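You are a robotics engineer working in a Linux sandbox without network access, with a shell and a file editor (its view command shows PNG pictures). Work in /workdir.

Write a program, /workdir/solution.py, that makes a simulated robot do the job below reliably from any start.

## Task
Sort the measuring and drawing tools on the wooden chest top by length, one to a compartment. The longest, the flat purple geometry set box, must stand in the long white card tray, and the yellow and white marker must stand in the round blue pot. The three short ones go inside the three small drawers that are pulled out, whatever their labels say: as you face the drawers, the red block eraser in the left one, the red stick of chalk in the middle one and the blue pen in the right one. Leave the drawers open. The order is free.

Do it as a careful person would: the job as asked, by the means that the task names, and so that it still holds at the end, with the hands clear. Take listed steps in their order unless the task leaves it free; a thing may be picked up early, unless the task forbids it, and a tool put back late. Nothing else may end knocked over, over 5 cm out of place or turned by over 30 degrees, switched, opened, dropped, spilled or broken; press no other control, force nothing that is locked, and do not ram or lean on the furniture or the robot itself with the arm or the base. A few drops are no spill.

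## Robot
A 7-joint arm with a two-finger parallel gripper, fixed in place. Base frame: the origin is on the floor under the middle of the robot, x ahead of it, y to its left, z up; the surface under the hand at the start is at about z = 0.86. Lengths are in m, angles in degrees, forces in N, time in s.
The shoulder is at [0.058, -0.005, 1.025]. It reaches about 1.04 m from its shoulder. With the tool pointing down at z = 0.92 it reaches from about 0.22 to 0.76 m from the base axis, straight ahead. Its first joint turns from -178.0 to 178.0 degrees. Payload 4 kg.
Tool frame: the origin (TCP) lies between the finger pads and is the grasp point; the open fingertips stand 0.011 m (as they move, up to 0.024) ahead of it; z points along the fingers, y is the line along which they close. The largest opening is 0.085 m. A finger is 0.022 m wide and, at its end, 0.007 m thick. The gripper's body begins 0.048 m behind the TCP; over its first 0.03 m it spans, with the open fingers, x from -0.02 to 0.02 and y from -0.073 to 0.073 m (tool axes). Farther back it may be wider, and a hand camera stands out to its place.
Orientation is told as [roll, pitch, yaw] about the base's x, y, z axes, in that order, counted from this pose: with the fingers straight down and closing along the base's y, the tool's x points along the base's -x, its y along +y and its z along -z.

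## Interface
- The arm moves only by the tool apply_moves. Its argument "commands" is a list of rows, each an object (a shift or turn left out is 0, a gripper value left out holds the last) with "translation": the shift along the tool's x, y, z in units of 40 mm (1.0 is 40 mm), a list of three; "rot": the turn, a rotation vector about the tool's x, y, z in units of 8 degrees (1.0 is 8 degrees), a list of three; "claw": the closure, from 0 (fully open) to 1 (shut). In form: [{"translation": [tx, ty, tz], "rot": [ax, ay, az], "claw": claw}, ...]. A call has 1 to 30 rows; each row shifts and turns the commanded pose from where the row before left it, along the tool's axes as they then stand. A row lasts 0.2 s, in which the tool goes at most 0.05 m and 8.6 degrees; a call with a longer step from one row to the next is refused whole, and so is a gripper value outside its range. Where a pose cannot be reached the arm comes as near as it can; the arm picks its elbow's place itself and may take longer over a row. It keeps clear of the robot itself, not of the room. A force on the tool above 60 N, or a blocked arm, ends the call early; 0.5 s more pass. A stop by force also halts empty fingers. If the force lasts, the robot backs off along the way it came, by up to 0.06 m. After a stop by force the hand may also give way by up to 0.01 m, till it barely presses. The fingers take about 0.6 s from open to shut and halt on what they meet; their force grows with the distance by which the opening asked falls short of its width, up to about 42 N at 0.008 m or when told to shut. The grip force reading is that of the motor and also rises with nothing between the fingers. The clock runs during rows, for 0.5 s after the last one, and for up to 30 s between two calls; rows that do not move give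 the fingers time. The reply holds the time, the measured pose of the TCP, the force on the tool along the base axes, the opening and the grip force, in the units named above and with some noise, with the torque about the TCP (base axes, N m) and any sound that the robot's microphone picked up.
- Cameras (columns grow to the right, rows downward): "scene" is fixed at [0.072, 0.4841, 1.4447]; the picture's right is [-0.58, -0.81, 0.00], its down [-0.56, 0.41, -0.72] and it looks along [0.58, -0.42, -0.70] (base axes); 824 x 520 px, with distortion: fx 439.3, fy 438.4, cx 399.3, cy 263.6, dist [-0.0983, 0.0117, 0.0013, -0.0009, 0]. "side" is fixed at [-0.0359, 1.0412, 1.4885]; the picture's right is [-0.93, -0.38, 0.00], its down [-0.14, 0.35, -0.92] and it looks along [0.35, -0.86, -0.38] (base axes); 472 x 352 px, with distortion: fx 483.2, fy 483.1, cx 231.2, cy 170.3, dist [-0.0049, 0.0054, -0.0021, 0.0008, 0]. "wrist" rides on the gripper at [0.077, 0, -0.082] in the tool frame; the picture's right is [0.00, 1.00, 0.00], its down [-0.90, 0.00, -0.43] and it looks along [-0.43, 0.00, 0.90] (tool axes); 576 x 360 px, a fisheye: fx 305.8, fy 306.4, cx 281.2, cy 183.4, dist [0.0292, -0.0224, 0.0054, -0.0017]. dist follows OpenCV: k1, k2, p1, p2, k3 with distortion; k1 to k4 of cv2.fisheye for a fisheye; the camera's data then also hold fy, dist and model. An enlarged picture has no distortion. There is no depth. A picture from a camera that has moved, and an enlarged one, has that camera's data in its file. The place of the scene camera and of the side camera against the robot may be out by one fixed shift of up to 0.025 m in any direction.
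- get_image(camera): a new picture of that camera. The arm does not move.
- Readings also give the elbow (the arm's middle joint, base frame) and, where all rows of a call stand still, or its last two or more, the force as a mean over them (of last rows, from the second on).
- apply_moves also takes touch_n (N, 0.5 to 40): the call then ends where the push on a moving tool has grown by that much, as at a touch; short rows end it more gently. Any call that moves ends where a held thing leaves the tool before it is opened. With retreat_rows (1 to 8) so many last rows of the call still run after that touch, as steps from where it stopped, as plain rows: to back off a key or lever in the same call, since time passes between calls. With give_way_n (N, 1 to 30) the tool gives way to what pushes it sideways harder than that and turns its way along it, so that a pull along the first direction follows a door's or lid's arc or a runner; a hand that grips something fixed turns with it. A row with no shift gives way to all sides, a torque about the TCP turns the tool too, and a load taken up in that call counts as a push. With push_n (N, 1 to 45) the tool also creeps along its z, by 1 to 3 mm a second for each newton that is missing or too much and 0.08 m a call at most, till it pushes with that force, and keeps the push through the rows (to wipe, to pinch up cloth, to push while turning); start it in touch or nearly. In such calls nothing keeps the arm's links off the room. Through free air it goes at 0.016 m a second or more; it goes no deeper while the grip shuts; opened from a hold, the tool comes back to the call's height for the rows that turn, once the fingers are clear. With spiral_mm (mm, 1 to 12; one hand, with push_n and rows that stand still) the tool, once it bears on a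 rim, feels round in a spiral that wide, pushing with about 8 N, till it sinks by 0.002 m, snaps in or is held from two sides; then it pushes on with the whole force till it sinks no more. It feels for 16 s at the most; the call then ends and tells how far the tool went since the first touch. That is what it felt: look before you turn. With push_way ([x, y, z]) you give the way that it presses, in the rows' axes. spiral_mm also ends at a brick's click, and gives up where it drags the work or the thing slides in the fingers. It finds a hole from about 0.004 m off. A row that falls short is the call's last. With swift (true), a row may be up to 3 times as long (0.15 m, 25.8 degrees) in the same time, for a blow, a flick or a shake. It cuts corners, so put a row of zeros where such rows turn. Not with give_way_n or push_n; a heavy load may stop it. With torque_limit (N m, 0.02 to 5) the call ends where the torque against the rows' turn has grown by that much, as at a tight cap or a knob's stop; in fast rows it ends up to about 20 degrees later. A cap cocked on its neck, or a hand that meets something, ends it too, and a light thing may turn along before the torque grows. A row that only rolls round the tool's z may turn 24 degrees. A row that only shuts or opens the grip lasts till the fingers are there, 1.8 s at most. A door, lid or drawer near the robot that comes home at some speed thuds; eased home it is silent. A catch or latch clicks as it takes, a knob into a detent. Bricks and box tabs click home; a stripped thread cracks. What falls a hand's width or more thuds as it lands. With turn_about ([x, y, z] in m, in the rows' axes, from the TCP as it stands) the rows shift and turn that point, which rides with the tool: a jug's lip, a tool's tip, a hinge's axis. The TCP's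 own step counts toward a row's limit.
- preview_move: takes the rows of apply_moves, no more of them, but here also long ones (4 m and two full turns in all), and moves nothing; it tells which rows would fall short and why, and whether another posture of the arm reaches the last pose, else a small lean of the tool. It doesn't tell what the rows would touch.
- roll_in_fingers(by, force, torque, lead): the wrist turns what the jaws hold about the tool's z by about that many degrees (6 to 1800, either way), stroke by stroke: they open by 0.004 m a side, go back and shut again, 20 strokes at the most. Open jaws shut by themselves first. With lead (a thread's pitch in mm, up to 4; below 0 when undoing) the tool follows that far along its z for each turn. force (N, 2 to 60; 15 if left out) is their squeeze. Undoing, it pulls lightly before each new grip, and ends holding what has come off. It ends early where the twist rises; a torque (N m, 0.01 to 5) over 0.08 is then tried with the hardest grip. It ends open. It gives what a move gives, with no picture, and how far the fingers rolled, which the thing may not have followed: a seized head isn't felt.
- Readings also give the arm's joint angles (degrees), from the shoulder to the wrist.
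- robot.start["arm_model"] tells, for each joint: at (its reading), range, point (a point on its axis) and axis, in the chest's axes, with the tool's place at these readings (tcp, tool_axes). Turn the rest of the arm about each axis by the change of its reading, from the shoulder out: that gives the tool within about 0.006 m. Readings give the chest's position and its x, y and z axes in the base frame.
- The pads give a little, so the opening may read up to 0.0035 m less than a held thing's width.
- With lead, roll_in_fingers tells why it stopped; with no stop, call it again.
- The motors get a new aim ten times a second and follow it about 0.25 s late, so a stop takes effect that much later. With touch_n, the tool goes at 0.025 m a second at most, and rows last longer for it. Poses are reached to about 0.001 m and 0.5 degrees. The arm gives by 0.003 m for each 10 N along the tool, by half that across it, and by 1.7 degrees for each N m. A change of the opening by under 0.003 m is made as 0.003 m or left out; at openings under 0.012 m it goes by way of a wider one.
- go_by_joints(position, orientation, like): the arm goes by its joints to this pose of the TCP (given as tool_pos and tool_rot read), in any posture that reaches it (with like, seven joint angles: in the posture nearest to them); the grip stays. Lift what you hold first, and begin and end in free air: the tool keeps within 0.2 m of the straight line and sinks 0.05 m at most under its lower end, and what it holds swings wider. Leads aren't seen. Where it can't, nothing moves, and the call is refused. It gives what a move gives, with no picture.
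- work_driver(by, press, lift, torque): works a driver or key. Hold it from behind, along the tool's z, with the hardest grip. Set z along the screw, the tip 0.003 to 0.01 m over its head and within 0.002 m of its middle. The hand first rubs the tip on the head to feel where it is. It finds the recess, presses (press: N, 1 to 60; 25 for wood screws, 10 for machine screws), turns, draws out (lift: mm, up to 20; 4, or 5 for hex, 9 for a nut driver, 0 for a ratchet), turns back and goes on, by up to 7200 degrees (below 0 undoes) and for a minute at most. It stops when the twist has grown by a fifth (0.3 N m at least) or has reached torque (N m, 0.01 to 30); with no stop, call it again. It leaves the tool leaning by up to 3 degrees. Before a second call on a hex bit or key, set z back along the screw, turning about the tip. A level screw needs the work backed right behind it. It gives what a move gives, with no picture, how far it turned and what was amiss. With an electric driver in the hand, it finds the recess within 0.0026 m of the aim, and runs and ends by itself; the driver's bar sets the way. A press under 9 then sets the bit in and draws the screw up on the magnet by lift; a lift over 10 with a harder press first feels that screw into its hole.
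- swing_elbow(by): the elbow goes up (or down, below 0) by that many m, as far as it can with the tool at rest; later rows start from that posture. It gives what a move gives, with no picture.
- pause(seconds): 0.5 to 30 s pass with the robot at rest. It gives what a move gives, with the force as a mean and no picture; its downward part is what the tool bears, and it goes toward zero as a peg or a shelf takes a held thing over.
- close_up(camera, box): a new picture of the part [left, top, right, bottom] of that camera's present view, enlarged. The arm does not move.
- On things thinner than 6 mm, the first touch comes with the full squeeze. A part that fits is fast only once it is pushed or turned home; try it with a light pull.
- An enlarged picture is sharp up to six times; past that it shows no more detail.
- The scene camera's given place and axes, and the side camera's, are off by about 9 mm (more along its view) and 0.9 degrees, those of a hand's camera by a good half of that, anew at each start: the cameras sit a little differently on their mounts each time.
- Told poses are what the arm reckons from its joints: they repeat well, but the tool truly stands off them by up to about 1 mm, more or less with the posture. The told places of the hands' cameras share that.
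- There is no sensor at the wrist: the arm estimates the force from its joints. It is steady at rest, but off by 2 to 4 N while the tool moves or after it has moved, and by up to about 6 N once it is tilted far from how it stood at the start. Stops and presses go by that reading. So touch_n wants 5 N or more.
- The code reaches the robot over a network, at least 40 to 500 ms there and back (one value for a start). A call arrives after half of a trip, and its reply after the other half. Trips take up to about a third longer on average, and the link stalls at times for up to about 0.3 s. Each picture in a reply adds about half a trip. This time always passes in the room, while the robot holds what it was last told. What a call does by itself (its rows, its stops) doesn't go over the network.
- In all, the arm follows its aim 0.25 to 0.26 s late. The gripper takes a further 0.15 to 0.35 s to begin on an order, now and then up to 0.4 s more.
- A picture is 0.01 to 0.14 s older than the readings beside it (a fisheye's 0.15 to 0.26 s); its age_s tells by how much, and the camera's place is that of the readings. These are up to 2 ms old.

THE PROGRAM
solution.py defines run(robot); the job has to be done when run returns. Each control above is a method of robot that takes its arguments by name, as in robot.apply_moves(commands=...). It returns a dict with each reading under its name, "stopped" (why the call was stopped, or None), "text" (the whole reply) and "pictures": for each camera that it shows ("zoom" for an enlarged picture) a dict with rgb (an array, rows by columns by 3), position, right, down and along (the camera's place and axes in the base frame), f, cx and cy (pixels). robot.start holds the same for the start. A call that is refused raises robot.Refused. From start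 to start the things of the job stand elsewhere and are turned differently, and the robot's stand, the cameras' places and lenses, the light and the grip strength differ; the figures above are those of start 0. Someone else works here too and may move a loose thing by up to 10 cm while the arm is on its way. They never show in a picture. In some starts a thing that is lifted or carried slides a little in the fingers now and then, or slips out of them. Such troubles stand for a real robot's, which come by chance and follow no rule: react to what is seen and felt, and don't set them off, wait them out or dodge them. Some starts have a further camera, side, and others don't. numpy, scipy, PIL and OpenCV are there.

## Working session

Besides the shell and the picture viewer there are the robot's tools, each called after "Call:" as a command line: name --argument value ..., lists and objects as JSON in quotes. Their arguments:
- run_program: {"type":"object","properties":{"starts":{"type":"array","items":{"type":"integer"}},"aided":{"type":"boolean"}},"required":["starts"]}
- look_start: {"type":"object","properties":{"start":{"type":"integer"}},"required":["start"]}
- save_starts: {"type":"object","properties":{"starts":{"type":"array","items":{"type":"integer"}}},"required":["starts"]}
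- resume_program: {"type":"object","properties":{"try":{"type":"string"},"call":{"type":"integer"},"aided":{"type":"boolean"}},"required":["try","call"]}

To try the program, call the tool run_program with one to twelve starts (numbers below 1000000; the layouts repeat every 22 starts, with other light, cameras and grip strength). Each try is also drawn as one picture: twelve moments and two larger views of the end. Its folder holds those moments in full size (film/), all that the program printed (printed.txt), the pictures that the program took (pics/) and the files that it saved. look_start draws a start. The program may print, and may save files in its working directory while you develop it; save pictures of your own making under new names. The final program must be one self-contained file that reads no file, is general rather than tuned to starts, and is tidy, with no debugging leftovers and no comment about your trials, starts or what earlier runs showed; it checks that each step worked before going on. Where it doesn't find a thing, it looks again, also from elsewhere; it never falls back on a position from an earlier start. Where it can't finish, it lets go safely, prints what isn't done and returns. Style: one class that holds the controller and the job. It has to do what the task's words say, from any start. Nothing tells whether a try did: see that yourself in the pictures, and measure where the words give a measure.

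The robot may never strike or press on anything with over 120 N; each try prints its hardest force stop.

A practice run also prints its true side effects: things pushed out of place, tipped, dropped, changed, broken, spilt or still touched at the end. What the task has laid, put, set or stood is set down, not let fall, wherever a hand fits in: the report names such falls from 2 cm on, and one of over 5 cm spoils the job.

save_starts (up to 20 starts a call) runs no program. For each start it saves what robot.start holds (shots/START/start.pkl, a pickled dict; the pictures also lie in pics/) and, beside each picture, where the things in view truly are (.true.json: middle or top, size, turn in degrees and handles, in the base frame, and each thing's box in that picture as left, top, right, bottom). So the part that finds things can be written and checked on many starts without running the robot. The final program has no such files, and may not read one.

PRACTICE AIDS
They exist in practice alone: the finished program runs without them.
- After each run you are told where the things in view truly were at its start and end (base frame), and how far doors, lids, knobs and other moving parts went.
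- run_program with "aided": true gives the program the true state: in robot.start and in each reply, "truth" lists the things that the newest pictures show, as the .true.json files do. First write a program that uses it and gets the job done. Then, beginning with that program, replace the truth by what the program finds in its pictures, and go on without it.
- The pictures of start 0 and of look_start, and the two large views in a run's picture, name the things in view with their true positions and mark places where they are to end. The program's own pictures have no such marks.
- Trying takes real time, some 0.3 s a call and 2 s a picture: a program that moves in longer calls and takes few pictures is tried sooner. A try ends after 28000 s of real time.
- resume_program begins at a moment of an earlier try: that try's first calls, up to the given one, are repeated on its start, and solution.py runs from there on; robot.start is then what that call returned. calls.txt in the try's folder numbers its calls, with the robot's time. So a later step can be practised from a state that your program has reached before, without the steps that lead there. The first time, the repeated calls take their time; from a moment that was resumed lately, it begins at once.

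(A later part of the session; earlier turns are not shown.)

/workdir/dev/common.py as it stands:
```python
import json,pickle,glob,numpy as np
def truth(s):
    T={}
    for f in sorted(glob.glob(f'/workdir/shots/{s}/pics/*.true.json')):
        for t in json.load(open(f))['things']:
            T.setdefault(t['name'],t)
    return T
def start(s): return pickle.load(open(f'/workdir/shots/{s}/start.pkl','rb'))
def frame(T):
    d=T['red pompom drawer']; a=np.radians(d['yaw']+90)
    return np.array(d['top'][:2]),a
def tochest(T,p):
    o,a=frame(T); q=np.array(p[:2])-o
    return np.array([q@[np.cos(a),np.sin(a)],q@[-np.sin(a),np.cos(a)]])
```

```bash
cd /workdir; cat src/c_arm.py
```

```text
class Sorter:
    """The controller and the job. A step that fails raises RuntimeError and is tried anew."""

    def __init__(self, robot):
        self.robot = robot
        self.random = np.random.default_rng(0)
        model = robot.start["arm_model"]
        mount = shift(*robot.start["chest position"])
        mount[:3, :3] = np.array(robot.start["chest axes"]).T
        self.model_joints = np.array(model["at"])
        self.limits = np.clip(np.array(model["range"]).T, *ELBOW_UP)
        self.pivots = transform(mount, model["point"])
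        self.axes = np.array(model["axis"]) @ mount[:3, :3].T
        self.axes /= norm(self.axes, axis=1, keepdims=True)
        self.read(robot.start)
        self.model_tool = self.aim = self.tool
        self.mounting = np.eye(4)  # the hand camera's true pose against its told one
        self.gains = white_balance(robot.start["pictures"]["wrist"]["rgb"])
        self.chest = None  # the chest's frame
        self.things = {}  # the pose in which each thing was last seen
        self.unsure = set()  # the things that may no longer be there
        self.stayed = dict.fromkeys(SIZE, 0)  # how often each was then found in the same place
        self.unknown = []  # solids round the space that has not been seen yet
        self.trail = []  # the poses by which the tool came in from free air
        self.held = None  # the name of the thing in the hand
        self.in_hand = None  # its pose in the tool frame
        self.bumped = False  # whether it has touched something since it was taken

    # ------------------------------------------------------------ controls

    def read(self, reply):
        self.tool = shift(*reply["tool_pos"]) @ turn("xyz", reply["tool_rot"]) @ DOWN
        self.joints = np.array(reply["joint angles"])
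        self.opening = min(reply["gripper_width"], MAX_OPENING)
        return reply["stopped"]

    def send(self, rows, **options):
        """Runs the rows and tells why they were stopped, if they were."""
        for first in range(0, len(rows), 30):
            stopped = self.read(self.robot.apply_moves(commands=rows[first:first + 30], **options))
            if stopped:
                self.aim, self.bumped = self.tool, True
                return stopped
        return None

    def rows_through(self, poses, step):
        path = subdivide([self.aim, *poses], step, min(6.0, 400 * step))
        steps = [difference(a, b) for a, b in zip(path, path[1:])]
        self.aim = poses[-1]
        self.trail += path
        return [{"translation": (offset / ROW_SHIFT).tolist(), "rot": (rotation / ROW_TURN).tolist()}
                for offset, rotation in steps]

    def glide(self, *poses, step=0.02, **options):
        """Goes through the poses in straight lines; it must get to the last one."""
        stopped = self.send(self.rows_through(poses, step), **options)
        self.check_grip()
        offset, rotation = difference(self.tool, poses[-1])
        if stopped or norm(offset) > 0.008 or norm(rotation) > 4:
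            self.aim = self.tool
            raise RuntimeError(f"a move fell short ({stopped or 'out of reach'})")

    def feel(self, pose, force=7.0, step=0.0015):
        """Creeps toward the pose and tells whether it touched something."""
        stopped = self.send(self.rows_through([pose], step), touch_n=force)
        self.check_grip()
        return bool(stopped)

    def set_opening(self, opening):
        self.send([{"claw": float(np.clip(1 - opening / MAX_OPENING, 0, 1))}])

    def leave(self, *poses):
        """Glides out into free air."""
        self.glide(*poses, step=0.012)
        self.trail = []

    def back_out(self):
        """Returns to free air the way the tool came in."""
        self.aim = self.tool
        if self.trail:
            here = np.argmin([norm(pose[:3, 3] - self.tool[:3, 3]) // 0.004 for pose in self.trail])
            for way in (self.trail[here::-1], self.trail[:1]):
                if not self.send(self.rows_through(way, 0.01)):
                    break
        self.trail = []

    def grips(self, name):
        return 0.0015 - SQUEEZE[name] < self.opening - grip_width(name, self.in_hand) < 0.005

    def let_go(self):
        """Notes that the thing is out of the hand, and has to be looked for."""
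        self.things[self.held] = self.tool @ self.in_hand
        self.unsure.add(self.held)
        self.stayed[self.held] = 0
        self.held = None

    def check_grip(self):
        name = self.held
        if name and not self.grips(name):
            self.let_go()
            raise RuntimeError(f"the {name} slipped out of the fingers")

    # ------------------------------------------------------------ the arm's model

    def forward(self, joints):
        """The tool's poses, and the joints' pivots and axes, for rows of joint angles."""
        count = len(joints)
        pose = np.tile(np.eye(4), (count, 1, 1))
        pivots, axes = np.empty((2, count, 7, 3))
        for index, (pivot, axis) in enumerate(zip(self.pivots, self.axes)):
            pivots[:, index] = pose[:, :3, :3] @ pivot + pose[:, :3, 3]
            axes[:, index] = pose[:, :3, :3] @ axis
            angle = np.radians(joints[:, index] - self.model_joints[index])[:, None, None]
            cross = np.array([[0, -axis[2], axis[1]], [axis[2], 0, -axis[0]], [-axis[1], axis[0], 0]])
            step = np.tile(np.eye(4), (count, 1, 1))
            step[:, :3, :3] += np.sin(angle) * cross + (1 - np.cos(angle)) * (cross @ cross)
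            step[:, :3, 3] = pivot - step[:, :3, :3] @ pivot
            pose = pose @ step
        return pose @ self.model_tool, pivots, axes

    def solve(self, joints, pose, rounds):
        """Moves each row of joint angles toward the pose and tells which ones got there."""
        for _ in range(rounds):
            tools, pivots, axes = self.forward(joints)
            twist = Rotation.from_matrix(pose[:3, :3] @ tools[:, :3, :3].transpose(0, 2, 1))
            error = np.hstack([pose[:3, 3] - tools[:, :3, 3], 0.3 * twist.as_rotvec()])
            miss = norm(error, axis=1)
            if miss.max() < 0.0005:
                break
            columns = np.concatenate([np.cross(axes, tools[:, None, :3, 3] - pivots), 0.3 * axes], 2)
            normal = columns.transpose(0, 2, 1) @ columns + 0.0004 * np.eye(6)
            step = np.degrees(columns @ np.linalg.solve(normal, error[..., None]))[..., 0]
            step /= np.maximum(1, np.abs(step).max(1, keepdims=True) / 30)
            joints = np.clip(joints + step, self.limits[0] + 3, self.limits[1] - 3)
        return joints, miss < 0.001

    def strain(self, joints):
        """Grows near the joints' ends, with a stretched or low elbow and with a straight wrist."""
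        room = np.minimum(joints - self.limits[0], self.limits[1] - joints)
        room = np.column_stack([room, np.abs(joints[:, 5]), joints[:, 3] - 10])
        low_elbow = np.maximum(0, self.pivots[1, 2] + 0.25 - self.forward(joints)[1][:, 3, 2])
        return 3 * (np.maximum(0, 1 - room / 22) ** 2).sum(1) + 5 * low_elbow

    # ------------------------------------------------------------ what is in the way

    def floors(self):
        """The surfaces on which things rest."""
        return [slab(self.chest, (FRONT_EDGE, 0.3), (-1.0, 1.0), (-0.9, 0)),
                slab(self.chest, (DRAWER_FRONT, DRAWER_BACK), (-1.5 * COLUMN, 1.5 * COLUMN), (0, DRAWER_FLOOR))]

    def walls(self, without=()):
        """All that stands up from the floors."""
        chest, across = self.chest, (-1.0, 1.0)
        walls = [slab(chest, (-HANDLE_REACH, 0.3), across, (ROW + 0.02, 0.75)),
                 slab(chest, (0, 0.3), across, (ROW - 0.002, 0.75)),
                 slab(chest, (-HANDLE_REACH, 0.3), (1.5 * COLUMN, 1.0), (0, 0.75)),
                 slab(chest, (-HANDLE_REACH, 0.3), (-1.0, -1.5 * COLUMN), (0, 0.75)),
                 slab(chest, (FRONT_EDGE - 0.03, 0.3), across, (-0.9, -0.1)),
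                 slab(chest, (-0.62, 0.3), (-1.0, -0.78), (-0.9, 1.5))]
        for column in DRAWER_OF.values():
            drawer, side = chest @ shift(y=column * COLUMN), DRAWER_WIDTH / 2 + 0.005
            walls += [slab(drawer, (DRAWER_FRONT + 0.002, DRAWER_BACK + 0.005), (-side, side),
                           (0, DRAWER_RIM - 0.005), wall=0.005),
                      slab(drawer, (DRAWER_FRONT - HANDLE_REACH, DRAWER_FRONT), (-0.018, 0.018),
                           (0.02, 0.037))]
        walls.append(slab(chest, (DRAWER_FRONT, DRAWER_FRONT + DRAWER_PLATE),
                          (-1.5 * COLUMN, 1.5 * COLUMN), (0, DRAWER_RIM)))
        for name, pose in self.things.items():
            if name != self.held and name not in without:
                walls.append(solid(pose, SIZE[name], SIZE[POT][0] / 2 if name == POT else 0.0,
                                   HOLDER_WALL if name in (POT, TRAY) else None))
        return walls + self.unknown

    def load(self):
        """The balls of the hand as it is now, with what it holds."""
        balls = hand_balls(self.opening)
        return np.vstack([balls, thing_balls(self.held, self.in_hand)]) if self.held else balls

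    def hand_room(self, poses, balls, without=()):
        """The least gap to the walls along the poses; below 0 where a floor is in the way."""
        centres = carry_balls(subdivide(poses, 0.012, 4), balls)
        if clearance(centres, balls[:, 3], self.floors()).min() < -0.002:
            return -1.0
        return clearance(centres, balls[:, 3], self.walls(without)).min()

    def arm_room(self, joints, balls=None):
        """The least gap of the arm (and of these balls in its hand) for rows of joint angles."""
        tools, pivots, _ = self.forward(joints)
        shoulder, elbow, wrist = pivots[:, 1], pivots[:, 3], pivots[:, 5]
        upper = np.linspace(shoulder, elbow, 8, axis=1)
        lower = np.linspace(elbow, wrist, 7, axis=1)[:, 1:]
        solids = self.floors() + self.walls() + [solid(shift(*MAST, 1.2), (0.16, 0.16, 1.6), 0.08)]
        stand = [solid(shift(*self.pivots[0, :2], 0.87), (0.11, 0.11, 0.42), 0.055),
                 solid(shift(0.03, 0.03, 0.375), (0.3, 0.42, 0.75))]
        room = np.minimum(clearance(upper[:, 2:], 0.06, solids), clearance(lower, 0.058, solids + stand))
        if balls is not None:
            room = np.minimum(room, clearance(carry_balls(tools, balls), balls[:, 3], solids))
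        else:
            balls = hand_balls(MAX_OPENING)
        balls = balls[balls[:, 3] > 0.01]
        centres = carry_balls(tools, balls)
        own = norm(centres[:, :, None] - upper[:, None], axis=3).min(2) - balls[:, 3] - 0.07
        return np.minimum.reduce([room, own.min(1), clearance(centres, balls[:, 3] + 0.01, stand)])

    # ------------------------------------------------------------ planning

    def postures_for(self, poses):
        """Tracks of joint angles on which the tool follows the poses, and the cost of each."""
        seeds = self.random.uniform((-100, 0, -110, 30, -170, -100, -170),
                                    (100, 80, 110, 130, 170, 110, 170), (56, 7))
        seeds[:, 0] += heading(transform(poses[0], (0, 0, -0.3)))
        seeds[:12] = self.joints + self.random.normal(0, 20, (12, 7))
        seeds[0] = self.joints
        joints, reached = self.solve(np.clip(seeds, *self.limits), poses[0], 30)
        tracks = joints[reached][:, None]
        for pose in subdivide(poses, 0.04, 12)[1:]:
            if len(tracks):
                joints, reached = self.solve(tracks[:, -1], pose, 6)
                reached &= np.abs(joints - tracks[:, -1]).max(1) < 30
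                tracks = np.concatenate([tracks, joints[:, None]], 1)[reached]
        if not len(tracks):
            return self.joints[None, None], np.array([np.inf])
        rows = tracks.reshape(-1, 7)
        room = self.arm_room(rows).reshape(len(tracks), -1).min(1)
        costs = self.strain(rows).reshape(len(tracks), -1).max(1) + 25 * np.maximum(0, 0.04 - room)
        return tracks, np.where(room < 0.004, np.inf, costs)

    def choose(self, plans, tries=40, onward=None, limit=np.inf):
        """The cheapest plan whose poses the arm can follow, with the joint angles to start in, or None.

        onward holds postures for the step that comes next, and their costs.
        """
        weights = np.array([1, 1, 1, 1, 0.8, 0.8, 0.4]) / 120
        best = None
        for count, plan in enumerate(sorted(plans, key=lambda plan: plan.cost)):
            if plan.cost >= limit or count >= (tries if best else 5 * tries):
                break
            tracks, costs = self.postures_for(plan.poses)
            costs += plan.cost + norm((tracks[:, 0] - self.joints) * weights, axis=1) * (1 if self.held else 0.5)
            if onward:
                costs += (norm((tracks[:, -1:] - onward[0]) * weights, axis=2) + onward[1]).min(1)
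            for index in np.argsort(costs)[:12]:
                if costs[index] < limit:
                    detour = 2.5 * (self.arm_room(np.linspace(self.joints, tracks[index, 0], 12)).min() < 0.004)
                    if costs[index] + detour < limit:
                        best, limit, plan.joints = plan, costs[index] + detour, tracks[index, 0]
        return best

    def route_costs(self, routes, balls):
        """Routes should be short and clear, and keep what is held low, well over the top and within reach."""
        count = len(routes)
        joints = np.linspace(routes[:, :-1], routes[:, 1:], 7, endpoint=False, axis=2).reshape(count, -1, 7)
        joints = np.concatenate([joints, routes[:, -1:]], 1).reshape(-1, 7)
        room = self.arm_room(joints, balls).reshape(count, -1)
        poses = self.forward(joints)[0].reshape(count, -1, 4, 4) @ (self.in_hand if self.held else np.eye(4))
        costs = norm(np.diff(poses[..., 3], axis=1), axis=2).sum(1)
        costs += norm(np.abs(np.diff(routes, axis=1)).max(2), axis=1) / 150
        costs += 8 * np.maximum(0, 0.035 - room).sum(1)
        costs += 0.1 * self.strain(routes[:, 1:-1].reshape(-1, 7)).reshape(count, -1).sum(1)
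        if self.held:
            x, _, z = np.moveaxis(transform(inverse(self.chest), poses[..., :3, 3]), 2, 0)
            topple = 0.08 * np.abs(poses[..., :3, 2] @ self.chest[:3, 0]) * (self.held == BOX)
            costs += 20 * np.maximum(0, FRONT_EDGE + 0.05 + 0.6 * z + topple - x).mean(1)
            costs += 20 * np.maximum(0, norm(poses[..., :2, 3], axis=2) - EASY_REACH).mean(1)
            costs += 8 * np.maximum(0, z - 0.12).mean(1)
        return costs

    def route_to(self, goal):
        """A list of postures that leads clear of everything to the goal."""
        balls = self.load()
        margin = min(0.018, self.arm_room(np.array([self.joints, goal]), balls).min() - 0.004)

        def is_clear(route):
            legs = [np.linspace(a, b, int(np.abs(b - a).max() / 1.5) + 2) for a, b in zip(route, route[1:])]
            return self.arm_room(np.vstack(legs), balls).min() > margin

        straight = np.linspace(self.joints, goal, 5)
        if self.held not in HOLDER_OF and is_clear(straight):
            return straight[[0, -1]]
        level, raised = straight.copy(), straight.copy()
        way = np.concatenate(difference(self.tool, self.forward(goal[None])[0][0]))
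        for index in (1, 2, 3):
            level[index] = self.solve(straight[index, None], nudged(self.tool, way * index / 4), 20)[0]
        raised[1:-1, [1, 3]] = 15, 55
        coarse = balls[(balls[:, 3] > 0.013) | (balls[:, 3] == 0) | (np.arange(len(balls)) % 3 == 0)]
        blend = np.array([[0, 0, 0], [1, 0.5, 0.2], [0.5, 1, 0.5], [0.2, 0.5, 1], [0, 0, 0]])

        def improved(route, widest):
            routes = route[None]
            for spread in np.geomspace(widest, 2, 14):
                noise = self.random.normal(0, spread, (40, 3, 7)) * (self.random.random((40, 1, 7)) < 0.5)
                varied = routes[self.random.integers(len(routes), size=40)] + blend @ noise
                varied[:, 1:-1] = np.clip(varied[:, 1:-1], self.limits[0] + 6, self.limits[1] - 6)
                routes = np.concatenate([routes, varied])
                routes = routes[np.argsort(self.route_costs(routes, coarse))[:4]]
            return routes

        for drafts, widest in (((straight, level), 12), ((raised,), 15), ((straight, raised), 40)):
            routes = np.concatenate([improved(draft, widest) for draft in drafts])
            for route in routes[np.argsort(self.route_costs(routes, coarse))]:
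                if is_clear(route):
                    return route
        raise RuntimeError("there is no clear route for the arm")

    def swing(self, goal, pose=None):
        """Goes straight to the joint angles; a leg that is refused is taken in two halves."""
        self.aim = self.forward(goal[None])[0][0] if pose is None else pose
        try:
            stopped = self.read(self.robot.go_by_joints(
                position=self.aim[:3, 3].tolist(), orientation=roll_pitch_yaw(self.aim @ DOWN), like=goal.tolist()))
        except self.robot.Refused as refusal:
            stopped = str(refusal)
            if np.abs(goal - self.joints).max() > 20:
                self.swing((self.joints + goal) / 2)
                self.swing(goal, pose)
                return
        self.check_grip()
        if stopped or pose is None and np.abs(goal - self.joints).max() > 25:
            raise RuntimeError(f"the arm left its route ({stopped or 'it took another posture'})")

    def travel(self, plan, purpose):
        """Brings the tool to the first pose of the plan."""
        if plan is None:
            raise RuntimeError(f"there is no clear way to {purpose}")
        self.trail = []
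        for via in self.route_to(plan.joints)[1:-1]:
            self.swing(via)
        self.swing(plan.joints, plan.poses[0])
```

```bash
cd /workdir; cat src/d_look.py; cat src/e_job.py
```

```text
    # ------------------------------------------------------------ looking

    def look(self):
        """A view from the hand camera, less the fingers. Things that it misses become unsure."""
        self.read(self.robot.pause(seconds=0.5))
        self.check_grip()
        view = make_view(self.robot.get_image(camera="wrist")["pictures"]["wrist"], self.gains)
        view.pose = view.told @ self.mounting
        for *centre, radius in hand_balls(self.opening):
            if centre[2] > -0.08:
                view.valid &= ~stencil(view, transform(self.tool, centre + CORNERS * (2 * radius + 0.008)))
        if self.held:
            view.masks["wood"] &= ~stencil(view, transform(self.tool @ self.in_hand, hull_points(self.held)), 3)
        for name, pose in self.things.items():
            if name != self.held and is_absent(name, view, pose):
                self.doubt(name)
        return view

    def doubt(self, name):
        """Notes that the thing has to be looked for, unless that has proved needless twice."""
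        if self.stayed[name] < 2:
            self.unsure.add(name)

    def check_scene(self):
        if self.unsure:
            raise RuntimeError(f"the {min(self.unsure)} is not where it was")

    def look_at(self, point, distance=0.36, yaws=(0, -40, 40, -80, 80, 140, -140), tilts=(0, 15, 30)):
        """Looks at a point of the chest's frame from one of these sides; the earlier ones are preferred."""
        plans = []
        for (rank, yaw), tilt, farther, aside in itertools.product(
                enumerate(yaws), tilts, (0, 0.06, 0.12), (-30, 30) if self.held else (0,)):
            camera = shift(*CAMERA_PLACE) @ turn("YX", (CAMERA_PITCH, aside))
            pose = (self.chest @ shift(*point) @ turn("ZY", (yaw, -tilt)) @ shift(z=distance + farther)
                    @ turn("z", 180) @ DOWN @ inverse(camera))
            if self.hand_room([pose], self.load()) > 0.025:
                cost = 0.3 * rank + abs(tilt - tilts[0]) / 30 + 10 * farther
                plans.append(SimpleNamespace(poses=[pose], cost=cost))
        self.travel(self.choose(plans, tries=6, limit=5.5), "look there")
        return self.look()

    def views_of(self, *targets):
        """A view for each set of look_at's arguments, as far as the arm can take them."""
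        views = []
        for target in targets:
            try:
                views.append(self.look_at(*target))
            except RuntimeError as trouble:
                print(f"Skipping a look: {trouble}.")
        return views

    def survey(self, stagger=0.0):
        """Views of the whole top, from left to right."""
        ahead = inverse(self.chest)[1, 3] + stagger
        return self.views_of(*[((-0.2, ahead + y, 0), 0.38) for y in (0.32, 0.11, -0.1, -0.31, -0.52)])

    # ------------------------------------------------------------ finding things

    def find_chest(self):
        """Measures the drawer wall and the open drawers, and returns views of the top."""
        pictures = [self.robot.start["pictures"][camera] for camera in ("scene", "wrist")]
        seen = [make_view(picture, white_balance(picture["rgb"])) for picture in pictures]
        for stagger in (0.0, 0.06, -0.06):
            self.chest = rough_wall(seen)
            self.unknown = [slab(self.chest, (-0.4, 0.3), (-1, 1), (0, 0.13)),
                            slab(self.chest, (-0.06, 0.3), (-1, 1), (0, 0.8))]
            walls = self.views_of(((0, stagger - 0.35, 0.1), 0.36, (-35,), (55, 40)),
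                                  ((0, stagger, 0.15), 0.3, (0,), (55, 40)),
                                  ((0, stagger + 0.3, 0.1), 0.36, (35,), (55, 40)))
            tops = self.survey(stagger)
            seen = walls + tops or seen
            fit = fit_wall(seen, rough_wall(seen)) if walls else None
            chest = open_drawers(seen, fit[0]) if fit else None
            if chest is not None:
                self.chest, self.mounting, self.unknown = chest, fit[1], []
                return tops
        raise RuntimeError("the open drawers were not found")

    def on_top(self, points):
        """Whether points in the chest's frame lie over its free top or an open drawer."""
        x, y = points[..., 0], np.abs(points[..., 1])
        back = np.where((y < 1.5 * COLUMN) & (points[..., 2] < DRAWER_RIM - 0.02), DRAWER_BACK, -0.008)
        return (x > FRONT_EDGE - 0.01) & (x < back) & (y < TOP_HALF_LENGTH)

    def mark_tray(self, view):
        """The tray is the grey that stands over the chest's top and is no drawer."""
        grey = view.masks["grey"] & view.valid
        x, y, _ = on_plane(view, pixels_of(grey), self.chest, 2, 0).T
        grey[grey] = (x > FRONT_EDGE + 0.005) & (x < -0.012) & (np.abs(y) < TOP_HALF_LENGTH - 0.01)
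        drawers = CORNERS * (-DRAWER_FRONT + 0.01, 3 * COLUMN, DRAWER_RIM) + (DRAWER_FRONT / 2, 0, DRAWER_RIM / 2)
        grey &= ~stencil(view, transform(self.chest, drawers), 2)
        view.masks[TRAY] = ndimage.binary_opening(ndimage.binary_closing(grey, iterations=3), iterations=4)

    def resting_guesses(self, name, view):
        """Poses in which the thing could rest where the view shows its colour."""
        size = SIZE[name]
        for pixels in blobs(own_mask(name, view), 1500 if name in (BOX, TRAY, POT) else 80):
            for stance in (np.eye(4), turn("y", -90), turn("x", 90))[:3 if name in (BOX, ERASER) else 1]:
                height = -lowest(name, stance)
                points = on_plane(view, pixels, self.chest, 2, height)
                x, y, _ = points.mean(0)
                if name in THIN and x > DRAWER_FRONT and abs(y) < 1.5 * COLUMN:
                    points = on_plane(view, pixels, self.chest, 2, height + DRAWER_FLOOR)
                middle = self.chest @ shift(*points.mean(0))
                if not self.on_top(points.mean(0)):
                    continue
                if name in THIN:
                    yaw = heading(np.linalg.eigh(np.cov(points[:, :2].T))[1][:, 1])
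                    poses = [middle @ turn("z", yaw) @ shift(x) @ stance for x in np.linspace(-0.4, 0.4, 9) * size[0]]
                elif name in (BOX, TRAY):
                    offsets = np.linspace(-0.05, 0.05, 5 if name == TRAY else 3)
                    poses = [middle @ shift(x, y) @ turn("z", yaw) @ stance
                             for x in offsets for y in offsets for yaw in range(0, 180, 15)]
                else:
                    poses = [middle]
                shape = hull_points(name)
                yield max(poses, key=lambda pose: support(name, view, transform(pose, shape)))

    def agreement(self, name, view, pose):
        """The share of the thing's colour where it should show in the view; None if it is hidden."""
        spots = itertools.product(np.linspace(-0.36, 0.36, 11), (-0.25, 0, 0.25), (0,))
        points = transform(pose, np.array(list(spots)) * SIZE[name])
        rays = view.pose[:3, 3] - points
        rays = (rays / norm(rays, axis=1, keepdims=True))[:, None] * np.arange(0.008, 0.2, 0.004)[:, None]
        shown = sample(view, view.valid, points) & (clearance(points[:, None] + rays, 0.002, self.walls((name,))) > 0)
        if shown.sum() < 6:
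            return None
        return sample(view, share(own_mask(name, view), 3), points[shown]).astype(bool).mean()

    def borne_out(self, name, views, pose):
        """Whether the views show the thing in that pose (a tool: two of them) and none speaks against it."""
        near = [view for view in views if norm(view.pose[:3, 3] - pose[:3, 3]) < 0.56]
        shares = [part for part in (self.agreement(name, view, pose) for view in near) if part is not None]
        return (sum(part > 0.6 for part in shares) >= (2 if name in TOOLS else 1) and np.mean(shares) > 0.7
                and not any(is_absent(name, view, pose) for view in near))

    def resting_poses(self, name, views):
        """Poses in which the thing seems to lie or stand level, the likeliest first."""
        shape, guesses = hull_points(name), []
        for view in views:
            for pose in self.resting_guesses(name, view):
                if likeness(name, view, transform(pose, shape)) > 0.15:
                    pose = fit_level(name, [view], pose)
                    guesses.append((likeness(name, view, transform(pose, shape)), pose))
        least = 0.35 if name == TRAY else 0.55
        for score, pose in sorted(guesses, key=lambda guess: -guess[0]):
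            if score > least:
                good = [view for view in views if likeness(name, view, transform(pose, shape)) > least]
                yield fit_level(name, good, pose)

    def leaning_poses(self, name, views):
        """Poses of any slant that fit the views, the likeliest first."""
        shape = hull_points(name)

        def total(pose):
            return sum(support(name, view, transform(pose, shape)) for view in views)

        def possible(pose):
            return (self.on_top(transform(inverse(self.chest), pose[:3, 3])) and 0 < pose[2, 3] - TOP_HEIGHT < 0.16
                    and max(likeness(name, view, transform(pose, shape)) for view in views) > 0.2)

        guesses = list(triangulate(name, views))
        if name == BOX:
            turns = Rotation.random(150, self.random).as_rotvec(degrees=True)
            guesses = [nudged(pose, np.r_[0, 0, 0, rotation]) for pose in guesses[:4] for rotation in turns]
        guesses = sorted(guesses, key=total, reverse=True)
        guesses = list(itertools.islice(filter(possible, guesses), 6))
        if name in self.things and views:
            guesses.append(self.things[name])
        return sorted(filter(possible, (fit_freely(name, views, pose) for pose in guesses)), key=total, reverse=True)

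    def locate(self, name, views):
        """Notes the thing's likeliest pose in the views, and tells whether they bear it out."""
        if name == TRAY:
            for view in views:
                self.mark_tray(view)
        self.unsure.add(name)
        before = self.things.get(name, np.eye(4))
        for search in (self.resting_poses, self.leaning_poses)[:2 if name in TOOLS else 1]:
            for pose in search(name, views):
                self.things.setdefault(name, pose)
                if self.borne_out(name, views, pose):
                    self.stayed[name] = self.stayed[name] + 1 if norm(pose[:3, 3] - before[:3, 3]) < 0.006 else 0
                    self.things[name] = barcode_down(views, pose) if name == BOX else pose
                    self.unsure.discard(name)
                    return True
        return False

    def look_round(self, name):
        """Looks from several sides where the thing should be; if it is not there, that place is forgotten."""
        if name in self.things:
            x, y, z = transform(inverse(self.chest), self.things[name][:3, 3])
            point = (np.clip(x, FRONT_EDGE + 0.05, -0.06), y, min(z, 0.06))
            tilts = (12, 20, 28) if name in DRAWER_OF and x > DRAWER_FRONT else (28, 18, 38)
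            views = self.views_of((point, 0.32, (60, 40, 80), tilts))
            for yaws in ((-60, -40, -80), (0, 20, -20), (150, -150, 110, -110)):
                views += self.views_of((point, 0.32, yaws, tilts))
                if self.locate(name, views):
                    return True
            del self.things[name]
        return False

    def find(self, name):
        """Looks for the thing where it was last seen, and then all over the top."""
        if self.look_round(name):
            return
        for stagger in (0.0, 0.1):
            if self.locate(name, self.survey(stagger)) or self.look_round(name):
                return
        self.unsure.discard(name)
        raise RuntimeError(f"the {name} was not found")

    def clear_doubts(self, *needed):
        """Finds all things that are unsure, and those that are needed and were not seen yet."""
        for _ in SIZE:
            for name in SIZE:
                if name in self.unsure or name in needed and name not in self.things:
                    self.find(name)
                    break

    def confirm(self, name):
        """Looks once more before the hand goes on, and returns the thing's pose as it shows from here."""
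        view = self.look()
        pose = fit_level(name, [view], self.things[name], 40 if name == BOX else 2)
        offset, rotation = difference(self.things[name], pose)
        agreement = self.agreement(name, view, pose)
        fits = (agreement or 0) > 0.5 and norm(offset) < (0.02 if name == BOX else 0.012) and norm(rotation) < 10
        if not fits and agreement is not None:
            self.doubt(name)
        self.check_scene()
        return pose if fits else self.things[name]

    def box_slide(self, view):
        """Notes how the box now sits between the pads, and tells how far it has slid there."""
        pads, shape, before = shift(z=0.018), hull_points(BOX), self.in_hand

        def posed(values):
            slid = shift(*values[:3]) @ pads @ turn("y", values[3]) @ inverse(pads)
            return self.tool @ slid @ before

        view.masks[BOX] = view.masks[COLOUR[BOX]]
        self.in_hand = inverse(self.tool) @ fit_pose(BOX, [view], posed, np.array([0.005, 0.001, 0.005, 5]), 10)
        return norm(transform(self.in_hand, shape) - transform(before, shape), axis=1).max()

    # ------------------------------------------------------------ picking up

    def lies_flat(self, name):
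        pose = self.things[name]
        return pose[2, 3] < TOP_HEIGHT + 0.032 and np.abs(pose[2, :3]).max() > 0.999

    def sides_of(self, name):
        """The frames in which a grip on the thing can be placed, and their costs."""
        pose = self.things[name]
        if name == BOX:
            return [(pose @ turn("xz", (x, z)), z / 60) for x in (0, 180) for z in (0, 180)]
        level = along(pose[:3, 3], pose[:3, 1 if name == ERASER and abs(pose[2, 0]) > 0.9 else 0])
        level[2, 3] += lowest(name, pose) - lowest(name, level)
        rolls = (0, -90, 90, 180) if name != ERASER and abs(level[2, 0]) > 0.4 else (0,)
        return [(level @ turn("zx", (z, roll)), abs(roll) / 180) for z in (0, 180) for roll in rolls]

    def grasp_plans(self, name, grips):
        """Ways to take the thing with one of these grips: each has a hover pose, a grasp and a lift."""
        body = thing_balls(name, np.eye(4))
        for (side, side_cost), grip in itertools.product(self.sides_of(name), grips):
            grasp, in_hand = side @ grip.pose, grip.in_hand
            if name != BOX and not self.lies_flat(name):
                deeper = shift(z=np.clip(transform(grasp, (0, 0, 0.035))[2] - TOP_HEIGHT, 0, 0.007))
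                grasp, in_hand = grasp @ deeper, inverse(deeper) @ in_hand
            hover, deepest = grasp @ shift(z=-0.08), grasp @ shift(z=0.005 if name == BOX else 0)
            hand = hand_balls(grip_width(name, in_hand))
            room = min(self.hand_room([grasp], hand, (name,)), self.hand_room([hover], hand_balls(MAX_OPENING)))
            if room < 0.001:
                continue
            inward = np.clip(-0.24 - transform(inverse(self.chest), side[:3, 3])[0], -0.04, 0.06) * self.chest[:3, 0]
            needed = min(0.003, self.hand_room([side], body, (name,)) - 0.002)
            for part in (1, 0.5, 0):
                lift = [grasp, shift(z=0.02) @ grasp, shift(*inward * part) @ shift(z=0.09) @ grasp]
                if (self.hand_room(lift, hand, (name,)) > min(0.008, room - 0.001)
                        and self.hand_room([side] + [pose @ in_hand for pose in lift], body, (name,)) > needed):
                    break
            else:
                continue
            for opening in np.unique(np.minimum(grip.gap + np.array([0.012, 0.022, 0.034]), MAX_OPENING))[::-1]:
                least = min(room, self.hand_room([hover, deepest], hand_balls(opening), (name,)))
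                if least > 0.001:
                    cost = side_cost + grip.cost + tightness(least) + tightness((opening - grip.gap) / 2)
                    yield SimpleNamespace(poses=[hover, *lift], in_hand=in_hand, opening=opening, cost=cost)
                if least >= min(room, 0.015):
                    break

    def best_grasp(self, name, grips):
        """The best way to take the thing, with an eye on the way to its compartment."""
        plans = list(self.grasp_plans(name, grips))
        if not plans:
            return None
        puts = sorted(self.put_plans(name, good_grips(name)[0].in_hand, self.home_paths(name)),
                      key=lambda plan: plan.cost + self.random.random())[:16]
        onward = [(track[0], plan.cost + cost) for plan in puts
                  for track, cost in zip(*self.postures_for(plan.poses)) if cost < np.inf]
        return self.choose(plans, 24, [np.array(column) for column in zip(*onward)])

    def touch_down(self, pose, leeway):
        """Goes down to a surface that is expected at the pose, and stops on it. A held thing may give way."""
        self.glide(shift(z=leeway) @ pose, step=0.005, touch_n=9)
        if not self.feel(shift(z=-0.014) @ pose) and not self.held:
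            raise RuntimeError("no surface was felt")

    def pick(self, name):
        plan = self.best_grasp(name, good_grips(name))
        if plan is None and name == BOX and self.lies_flat(BOX):
            self.pull_to_edge()
            plan = self.best_grasp(name, good_grips(name))
        if plan is None or name in THIN and plan.cost > 2:
            plan = self.best_grasp(name, good_grips(name) + other_grips(name))
        self.travel(plan, f"take the {name}")
        self.set_opening(plan.opening)
        seen, (_, grasp, *lift), width = self.confirm(name), plan.poses, grip_width(name, plan.in_hand)
        if name in THIN and self.lies_flat(name):
            growth = tip_reach(width) - tip_reach(plan.opening) + 0.001
            self.touch_down(shift(z=-growth) @ seen @ inverse(self.things[name]) @ grasp, 0.005)
            self.glide(shift(z=growth) @ self.aim)
            self.things[name] = seen
        else:
            self.glide(grasp, step=0.005, touch_n=9)
        self.confirm(name)
        self.set_opening(width - SQUEEZE[name])
        self.in_hand, self.bumped = plan.in_hand, False
        if not self.grips(name):
            self.set_opening(plan.opening)
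            raise RuntimeError(f"the fingers missed the {name}")
        self.held = name
        self.leave(*[pose @ inverse(grasp) @ self.aim for pose in lift])

    def pull_plans(self):
        """Ways to slide the flat box with two fingertips until a long side stands out over the edge."""
        box = inverse(self.chest) @ self.things[BOX]
        start = self.chest @ shift(*box[:3, 3]) @ turn("z", heading(box[:3, 0]) % 180 - 90)
        balls = thing_balls(BOX, turn("z", 90))
        at_start = self.hand_room([start], balls, (BOX,))
        for aside in np.arange(-0.36, 0.37, 0.03):
            goal = self.chest @ shift(FRONT_EDGE + SIZE[BOX][1] / 2 - OVERHANG, box[1, 3] + aside, box[2, 3])
            if self.hand_room([start, goal], balls, (BOX,)) < min(0.004, at_start - 0.004):
                continue
            end = goal @ inverse(start) @ self.things[BOX]
            grasp = max((end @ turn("x", x) @ good_grips(BOX)[0].pose for x in (0, 180)),
                        key=lambda pose: pose[:3, 2] @ self.chest[:3, 0])
            cost = 15 * abs(aside) + self.postures_for([grasp @ shift(z=-0.08), grasp])[1].min()
            for yaw, tilt in itertools.product(range(0, 360, 45), (0, 25, 45)):
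                press = (shift(0.03, 0, SIZE[BOX][2] / 2 + PAD_HALF_WIDTH * np.sin(np.radians(tilt)))
                         @ turn("ZY", (yaw, -tilt)) @ shift(z=tip_reach(PULL_OPENING)) @ DOWN)
                poses = [shift(z=0.07) @ start @ press, start @ press, goal @ press, shift(z=0.07) @ goal @ press]
                room = self.hand_room(poses, hand_balls(PULL_OPENING), (BOX,)) if cost < np.inf else 0
                if room > 0.002:
                    yield SimpleNamespace(poses=poses, end=end,
                                          cost=cost + tightness(room) + tilt / 25 + (yaw % 180 > 0))

    def pull_to_edge(self):
        plan = self.choose(self.pull_plans())
        self.travel(plan, f"slide the {BOX} to the edge")
        _, start, goal, _ = plan.poses
        self.set_opening(PULL_OPENING)
        self.confirm(BOX)
        self.touch_down(start, 0.006)
        self.confirm(BOX)
        self.send(self.rows_through([goal @ inverse(start) @ self.aim], 0.003),
                  push_n=12, push_way=(-self.aim[2, :3]).tolist())
        self.trail = [shift(z=0.08) @ self.tool]
        self.back_out()
        self.set_opening(MAX_OPENING)
        self.things[BOX] = plan.end
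        self.find(BOX)

    # ------------------------------------------------------------ putting down

    def drawer_paths(self, name):
        drawer = self.chest @ shift(y=DRAWER_OF[name] * COLUMN)
        over = DRAWER_RIM + 0.016
        if name == PEN:  # longer than the drawer's mouth, it goes in slantwise with its far end low
            for side, x, pitch in itertools.product((-1, 1), (-0.032, -0.038, -0.044), range(-7, 16, 2)):
                stages = ((-0.21, over, 8), (-0.108, over, 12), (x - 0.025, 0.066, 12), (x - 0.007, 0.04, 7),
                          (x, DRAWER_FLOOR, 0))
                yield [poised(name, drawer @ shift(x, side * 0.0115, z), side * 24, pitch + dip)
                       for x, z, dip in stages], abs(pitch) / 15
        else:
            for x, pitch in itertools.product((-0.07, -0.062, -0.054), range(-20, 26, 5)):
                stages = ((-0.19, over), (x - 0.012, over), (x, 0.05), (x, DRAWER_FLOOR))
                yield [poised(name, drawer @ shift(x, 0, z), 0, pitch) for x, z in stages], abs(pitch) / 15

    def holder_paths(self, name):
        holder = HOLDER_OF[name]
        depth = SIZE[holder][2]
        floor = self.things[holder] @ shift(z=HOLDER_FLOOR - depth / 2)
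        if name == MARKER:
            ends = [(floor @ shift(z=0.001) @ turn("ZY", (yaw, 80)) @ shift(-SIZE[name][0] / 2), 0)
                    for yaw in range(0, 360, 15)]
        else:
            ends = [(poised(name, floor @ shift(x), side + yaw, pitch), abs(yaw) / 50 + 10 * abs(x) + 3 * (pitch > 0))
                    for x in (0, -0.02, 0.02) for side in (0, 180) for yaw in range(-36, 37, 12) for pitch in (-90, 90)]
        return [([shift(z=depth + 0.025) @ end, end], cost) for end, cost in ends]

    def home_paths(self, name):
        """Paths of the thing that end with it on the floor of its compartment, and their costs."""
        return self.drawer_paths(name) if name in DRAWER_OF else self.holder_paths(name)

    def spare_paths(self, name):
        """Paths that end with the thing on the free top, where it is easy to take again."""
        here = transform(inverse(self.chest), self.tool[:3, 3])[1]
        pitches = (0, 90, 180, 270) if name == BOX else (0, -10, 10, 20)
        for y, yaw, pitch in itertools.product(np.arange(-0.5, 0.51, 0.06), (-90, -45, 45, 90), pitches):
            end = poised(name, self.chest @ shift(-0.255, y), yaw, pitch)
            room = self.hand_room([end], thing_balls(name, np.eye(4)))
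            if room > 0.01:
                yield [shift(z=0.08) @ end, end], 2 * abs(y - here) + tightness(room / 4) + abs(pitch) % 90 / 5

    def put_plans(self, name, in_hand, paths):
        """Ways to bring the thing down one of the paths, let go of it and get out again."""
        width = grip_width(name, in_hand)
        release = width + (0.025 if name == BOX else 0.011)
        loaded, empty = np.vstack([hand_balls(width), thing_balls(name, in_hand)]), hand_balls(release)
        for path, cost in paths:
            poses = [pose @ inverse(in_hand) for pose in path]
            away = poses[-1] @ shift(z=-0.08)
            if name in DRAWER_OF:
                away = shift(z=0.09) @ poses[-1] @ shift(z=-0.03)
            room = self.hand_room([poses[-1], away], empty, (name,))
            if room > -0.001:
                room = min(room, self.hand_room(poses, loaded, (name,)))
            if room > (-0.001 if name in DRAWER_OF else 0.003):
                yield SimpleNamespace(poses=[*poses, away], release=release, cost=cost + tightness(room))

    def put(self, paths, leeway):
        """Sets the held thing down at the end of one of the paths, unless none of them can be taken."""
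        name, paths = self.held, list(paths)
        for _ in range(3):
            plan = self.choose(self.put_plans(name, self.in_hand, paths), 20)
            if plan is None:
                return False
            self.travel(plan, f"put the {name} down")
            view = self.look()
            if name != BOX or self.box_slide(view) < 0.007:
                break
        self.check_scene()
        *way, end, away = plan.poses[1:]
        if way:
            self.glide(way[0], step=0.015)
            self.glide(*way[1:], step=0.005, touch_n=9)
        self.touch_down(end, leeway)
        if name == BOX and (self.box_slide(self.look()) > 0.03 or TRAY in self.unsure):
            raise RuntimeError(f"the {name} did not come down as it should")
        self.let_go()
        self.set_opening(plan.release)
        self.trail = [away]
        self.leave(away)
        self.set_opening(MAX_OPENING)
        return True

    def put_home(self):
        """A thin thing that was bumped may have turned between the pads, and has to be taken anew."""
        return not (self.bumped and self.held in THIN) and self.put(self.home_paths(self.held), 0.016)

    def lay_aside(self):
        return self.put(self.spare_paths(self.held), 0.05)

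    # ------------------------------------------------------------ the job

    def is_sorted(self, name):
        """Whether the thing was last seen lying in its drawer or standing in its holder."""
        if name == self.held or name in self.unsure or not {name, HOLDER_OF.get(name, name)} <= set(self.things):
            return False
        if name in DRAWER_OF:
            pose = inverse(self.chest @ shift(y=DRAWER_OF[name] * COLUMN)) @ self.things[name]
            top = transform(pose, CORNERS * SIZE[name])[:, 2].max()
            return pose[0, 3] > DRAWER_FRONT and abs(pose[1, 3]) < DRAWER_WIDTH / 2 and top < DRAWER_RIM - 0.01
        holder = HOLDER_OF[name]
        pose = inverse(self.things[holder]) @ self.things[name]
        if abs(pose[2, 0]) < (0.97 if name == BOX else 0.7) or pose[2, 3] > 0.08:
            return False
        at_rim = pose[:3, 3] + pose[:3, 0] * (SIZE[holder][2] / 2 - pose[2, 3]) / pose[2, 0]
        return norm(at_rim[:2] / SIZE[holder][:2]) < 0.5

    def recover(self, name):
        """Gets the hand back into free air after a step that went wrong."""
        doubtful = HOLDER_OF.get(name) if self.held else name
        if doubtful in self.things:
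            self.unsure.add(doubtful)
        self.back_out()
        if self.held and not self.grips(self.held):
            self.let_go()
        if not self.held:
            self.set_opening(MAX_OPENING)

    def sort(self, name):
        """Works on the thing until it is seen in its compartment, or the attempts are used up."""
        for _ in range(ATTEMPTS):
            try:
                self.clear_doubts(name, HOLDER_OF.get(name))
                if self.is_sorted(name):
                    return
                if not self.held:
                    self.pick(name)
                if not (self.put_home() or self.lay_aside()):
                    raise RuntimeError(f"there is no clear way to put the {name} down")
            except RuntimeError as trouble:
                print(f"Trying again: {trouble}.")
                self.recover(name)
                if name not in self.things:
                    return
        self.free_hand()

    def free_hand(self):
        """Sets down what is still held: on a free spot, or else on whatever lies below."""
        try:
            if self.held:
                self.unsure.clear()
                self.lay_aside()
        except RuntimeError:
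            self.recover(self.held)
        if self.held:
            self.send(self.rows_through([shift(z=-0.3) @ self.aim], 0.004), touch_n=7)
            self.let_go()
            self.set_opening(self.opening + 0.012)
            self.back_out()
            self.set_opening(MAX_OPENING)

    def do_job(self):
        try:
            views = self.find_chest()
        except RuntimeError as trouble:
            print(f"Nothing is sorted: {trouble}.")
            return
        for name in SIZE:
            self.locate(name, views)
        for _ in range(ROUNDS):
            left = [name for name in TOOLS if not self.is_sorted(name)]
            if not left:
                break
            for name in left:
                self.sort(name)
            self.survey()
        self.views_of(((-0.25, inverse(self.chest)[1, 3], 0), 0.45))
        for name in TOOLS:
            if not self.is_sorted(name):
                print(f"Not done: the {name} was not seen in its compartment.")
```

```bash
cd /workdir; cat dev/load.py; cat src/devtail.py; cat src/t6.py; cat mk.sh; cat dev/sum.sh; ls runs | tail -30
```

```text
import sys,types,os
import numpy as np
np.set_printoptions(precision=4,suppress=True,linewidth=200)
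src=''.join(open('/workdir/src/'+f).read() for f in sorted(os.listdir('/workdir/src')) if f[1]=='_')
exec(compile(src,'sol','exec'))
from common import *
def true_chest(s):
    T={**truth(s%22)}; o,a=frame(T); return shift(*o,0.86)@turn('z',np.degrees(a))@shift(0.035)
PAL={'wood':(40,90,140),'grey':(170,170,170),'red':(0,0,255),'yellow':(0,255,255),'green':(0,255,0),'blue':(255,80,0),'purple':(255,0,255)}
def labels(v):
    im=np.zeros(v.valid.shape+(3,),np.uint8)
    for k,c in PAL.items(): im[v.masks[k]]=c
    im[~v.valid]//=3
    return im
def bgr(v): return np.clip(v.rgb[:,:,::-1]*1.3,0,255).astype(np.uint8).copy()
def rec(run):
    f=open(f'/workdir/runs/{run}/rec.pkl','rb'); R=[]
    while True:
        try: R.append(pickle.load(f))
        except EOFError: return R
class Fake:
    Refused=ValueError
    def __init__(s,st): s.start=st; s.cur=st
    def pause(s,seconds): return s.cur
    def get_image(s,camera): return s.pic
def replay_views(run,which=None):
    R=rec(run); r=Fake(R[0][3]); S=Sorter(r); V=[]
    for n,name,kw,rep in R[1:]:
        if 't' in rep: r.cur=rep
        if name=='get_image' and kw['camera']=='wrist' and (which is None or which(n,len(V))):
            r.pic=rep; v=S.look(); v.tool=S.tool; v.n=n; v.opening=S.opening; v.truth=rep.get('truth'); V.append(v)
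    return S,V
NAMES={BOX:'geometry set',TRAY:'display tray',POT:'blue pen pot',PEN:'blue pen',CHALK:'red chalk',ERASER:'red eraser',MARKER:'marker',REEL:'green thread reel'}
def err(name,pose,T):
    t=T.get(NAMES[name])
    if pose is None: return 'NONE'
    if t is None: return '?'
    e=(pose[:3,3]-t['centre'])*1000; a=(heading(pose[:3,0])-t['yaw']-(0 if name==TRAY else 90)+90)%180-90
    return '%.1f,%.1f,%.1f'%tuple(e)+('' if name in (POT,REEL) else '/%.0f'%a)
import glob
_R={}
def restore(run,path):
    """Sorter in a snapshot's state, whose next look gives the next recorded picture"""
    if run not in _R: _R.clear(); _R[run]=rec(run)
    R=_R[run]; n0=int(os.path.basename(path).split('_')[1]); r=Fake(R[0][3]); S=Sorter(r); S.__dict__.update(pickle.load(open(path,'rb'))); S.T={}
    for n,name,kw,rep in R:
        if 't' in rep: r.cur=rep
        for t in rep.get('truth') or []: S.T[t['name']]=t
        if n>n0 and name=='get_image': r.pic=rep; S.n=n; break
    return S
def states(run,tag): return sorted(glob.glob(f'/workdir/runs/{run}/state_*_{tag}.pkl'))
def locates(run,name):
    """for each locate of the thing after the first: (Sorter before it, views, log line, truth)"""
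    L=open(f'/workdir/runs/{run}/log.txt').read().split('\n'); pics=[]; last=0
    for l in L:
        if l.startswith('#'): last=int(l.split()[1])
        if 'get_image' in l: pics.append(last)
        if l.startswith('@ locate '+name):
            k=int(l[len('@ locate '+name):].split()[0]); f=f'/workdir/runs/{run}/state_{last:03d}_locate.pkl'
            if not os.path.exists(f): continue
            S=restore(run,f); R=_R[run]; V=[]; u=set(S.unsure)
            for n in pics[len(pics)-k:]:
                S.robot.cur=R[n-1][3]; S.robot.pic=R[n][3]; v=S.look(); v.n=n; V.append(v)
            S.unsure=u; T={}
            for r in R[:last+1]:
                for t in r[3].get('truth') or []: T[t['name']]=t
            yield S,V,l,T
def crop(v,im,c,r):
    x,y=project(v,np.array(c)).astype(int); im=np.pad(im,((r,r),(r,r),(0,0))); return im[max(y,0):max(y,0)+2*r,max(x,0):max(x,0)+2*r]
def draw(v,im,name,p,col): cv2.polylines(im,[(outline(v,transform(p,hull_points(name)))*16).astype(np.int32)],True,col,1,cv2.LINE_AA,4)

import time,pickle
np.set_printoptions(precision=4,suppress=True,linewidth=200)
LOG=open('log.txt','w')
def L(*a): LOG.write(' '.join(map(str,a))+'\n'); LOG.flush()
_print=print
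def print(*a): _print(*a); L('PRINT',*a)
class Spy:
    def __init__(s,r):
        s.r=r; s.start=r.start; s.Refused=r.Refused; s.n=0; s.f=open('rec.pkl','wb'); pickle.dump((0,'start',{},r.start),s.f); s.T={}; s.H={}; s.S=None; s.cpu=time.process_time()
    def truth(s,r):
        if 'tool_pos' in r: s.tool=shift(*r["tool_pos"]) @ turn("xyz", r["tool_rot"]) @ DOWN
        for t in r.get('truth') or []:
            if 'centre' not in t: continue
            n=t['name']; v=np.r_[t['centre'],t.get('yaw',0)/1000,t.get('tilt',0)/1000]
            if n in s.T and np.abs(v-s.T[n]).max()>0.0015:
                L('      T',n,t['centre'],t.get('yaw'),t.get('tilt'),'z',t.get('foot_top_z'),'inhand',(transform(inverse(s.tool),t['centre'])*1000).round(1))
            s.T[n]=v
    def __getattr__(s,name):
        def call(**kw):
            s.n+=1; cpu=time.process_time()-s.cpu
            try: r=getattr(s.r,name)(**kw)
            except s.Refused as e: L('#',s.n,name,'REFUSED',e); pickle.dump((s.n,name,kw,{'refused':str(e)}),s.f); raise
            pickle.dump((s.n,name,kw,r),s.f); s.f.flush()
            if 't' in r:
                p=np.array(r['tool_pos']) if s.S is None or s.S.chest is None else transform(inverse(s.S.chest),r['tool_pos'])
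                if name!='pause': L('#',s.n,name[:2],'t%.0f'%r['t'],'cpu%.0f'%cpu if cpu>2 else '',(p*1000).round(1),'w%.1f'%(1000*r['gripper_width']),r['gripper_force'],'F',np.round(r['ft_force']).astype(int),
                  (str(np.array(r['joint angles']).round().astype(int))+' dl%.0f'%np.abs(np.array(kw['like'])-r['joint angles']).max() if 'like' in kw else ''),(r['stopped'] or '')[:45],{k:v for k,v in r.items() if k not in s.start and 'joints allow' not in k and k!='truth' and k!='mean force' and 'stopped' not in k} or '')
            else: L('#',s.n,name)
            s.truth(r); s.cpu=time.process_time()
            return r
        return call
NAMES={BOX:'geometry set',TRAY:'display tray',POT:'blue pen pot',PEN:'blue pen',CHALK:'red chalk',ERASER:'red eraser',MARKER:'marker',REEL:'green thread reel'}
class Dev(Sorter):
    def snap(s,tag):
        d={k:v for k,v in s.__dict__.items() if k!='robot'}; pickle.dump(d,open('state_%03d_%s.pkl'%(s.robot.n,tag),'wb'))
    def locate(s,name,views):
        s.snap('locate'); r=super().locate(name,views); p=s.things.get(name); t=s.robot.T.get(NAMES[name])
        L('@ locate',name,len(views),r,*(() if p is None else ((transform(inverse(s.chest),p[:3,3])*1000).round(),'rise %.0f'%np.degrees(np.arcsin(np.clip(p[2,0],-1,1))),'err',None if t is None else ((p[:3,3]-t[:3])*1000).round(1),'sorted' if name in TOOLS and s.is_sorted(name) else ''))); return r
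    def box_slide(s,v):
        r=super().box_slide(v); t=s.robot.T.get(NAMES[s.held])
        L('@ hold',s.held,'%.0f'%(r*1000),(s.in_hand[:3,3]*1000).round(1),None if t is None else (transform(inverse(s.tool),t[:3])*1000).round(1)); return r
    def look(s):
        u=set(s.unsure); v=super().look()
        if s.unsure-u: L('@ ABSENT',s.unsure-u); s.snap('absent')
        return v
    def pick(s,name): L('@ ===== pick',name); s.snap('pick'); super().pick(name)
    def put(s,paths,l): s.snap('put'); r=super().put(paths,l); L('@ put',r); return r
    def confirm(s,name):
        s.snap('confirm'); p=super().confirm(name); t=s.robot.T.get(NAMES[name]); o,r=difference(s.things[name],p)
        L('@ confirm',(o*1000).round(1),'%.1f'%norm(r),'err',None if t is None else ((p[:3,3]-t[:3])*1000).round(1)); return p
    def travel(s,plan,purpose):
        if plan and 'look' not in purpose: L('@ travel',purpose,'cost %.1f'%plan.cost)
        super().travel(plan,purpose)
def run(robot):
    robot=Spy(robot); robot.S=Dev(robot); robot.S.do_job()

class Drop(Dev):
    """practice only: lets go at a random moment of the first carry of each thing"""
    todo=None
    def pick(s,name):
        if s.todo is None: s.todo={n:(2 if n==BOX else 1) for n in TOOLS}; s.rng=np.random.default_rng(int(abs(s.model_joints.sum())*10))
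        s.fuse=None; super().pick(name)
        if s.todo[name]: s.fuse=s.rng.uniform(0.3,4.3) if name in HOLDER_OF else s.rng.uniform(0.6,2.0)
    def drop(s):
        s.todo[s.held]-=1; s.fuse=None; L('@ FORCED DROP',s.held); w=s.opening; s.set_opening(w+0.012); s.read(s.robot.pause(seconds=0.5)); s.set_opening(w-0.008); s.check_grip()
    def swing(s,goal,pose=None):
        if s.held and s.fuse is not None:
            if s.fuse<1: f=s.fuse; s.fuse=None; super().swing(s.joints+(goal-s.joints)*f); s.drop()
            else: s.fuse-=1
        super().swing(goal,pose)
    def glide(s,*poses,**k):
        if s.held and s.fuse is not None:
            o,r=difference(s.aim,poses[0]); f=min(s.fuse,1); s.fuse=None; super().glide(nudged(s.aim,np.r_[o,r]*f),**k); s.drop()
        super().glide(*poses,**k)
def run(robot):
    robot=Spy(robot); robot.S=Drop(robot); robot.S.do_job()
cd /workdir/src; cat ?_*.py devtail.py $1 > ../solution.py; python3 -m py_compile ../solution.py
for r in "$@"; do echo "== $r"; grep "PRINT\|=====\|FORCED\|locate.*True\|put False" $r/log.txt | awk '/=====/{s=1} s' | grep -v "no clear way to look" | sed 's/@ //; s/PRINT //; s/Trying again: //; s/geometry set/box/; s/  */ /g; s/\. / /g; s/\.\]/]/g' | cut -c1-100 | uniq -c | sed 's/^ *1 //' | head -${N:-60} | tr '\n' '|' | sed 's/===== /\n/g'; echo; done
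007_start16
007_start17
007_start4
008_start0
009_start0
010_start1
010_start2
010_start3
010_start5
010_start7
010_start9
011_start9
012_start2
013_start0
013_start5
014_start0
014_start10
014_start15
014_start16
014_start2
014_start9
015_start14
015_start16
015_start21
015_start4
016_start1
016_start11
016_start3
016_start6
016_start8
```

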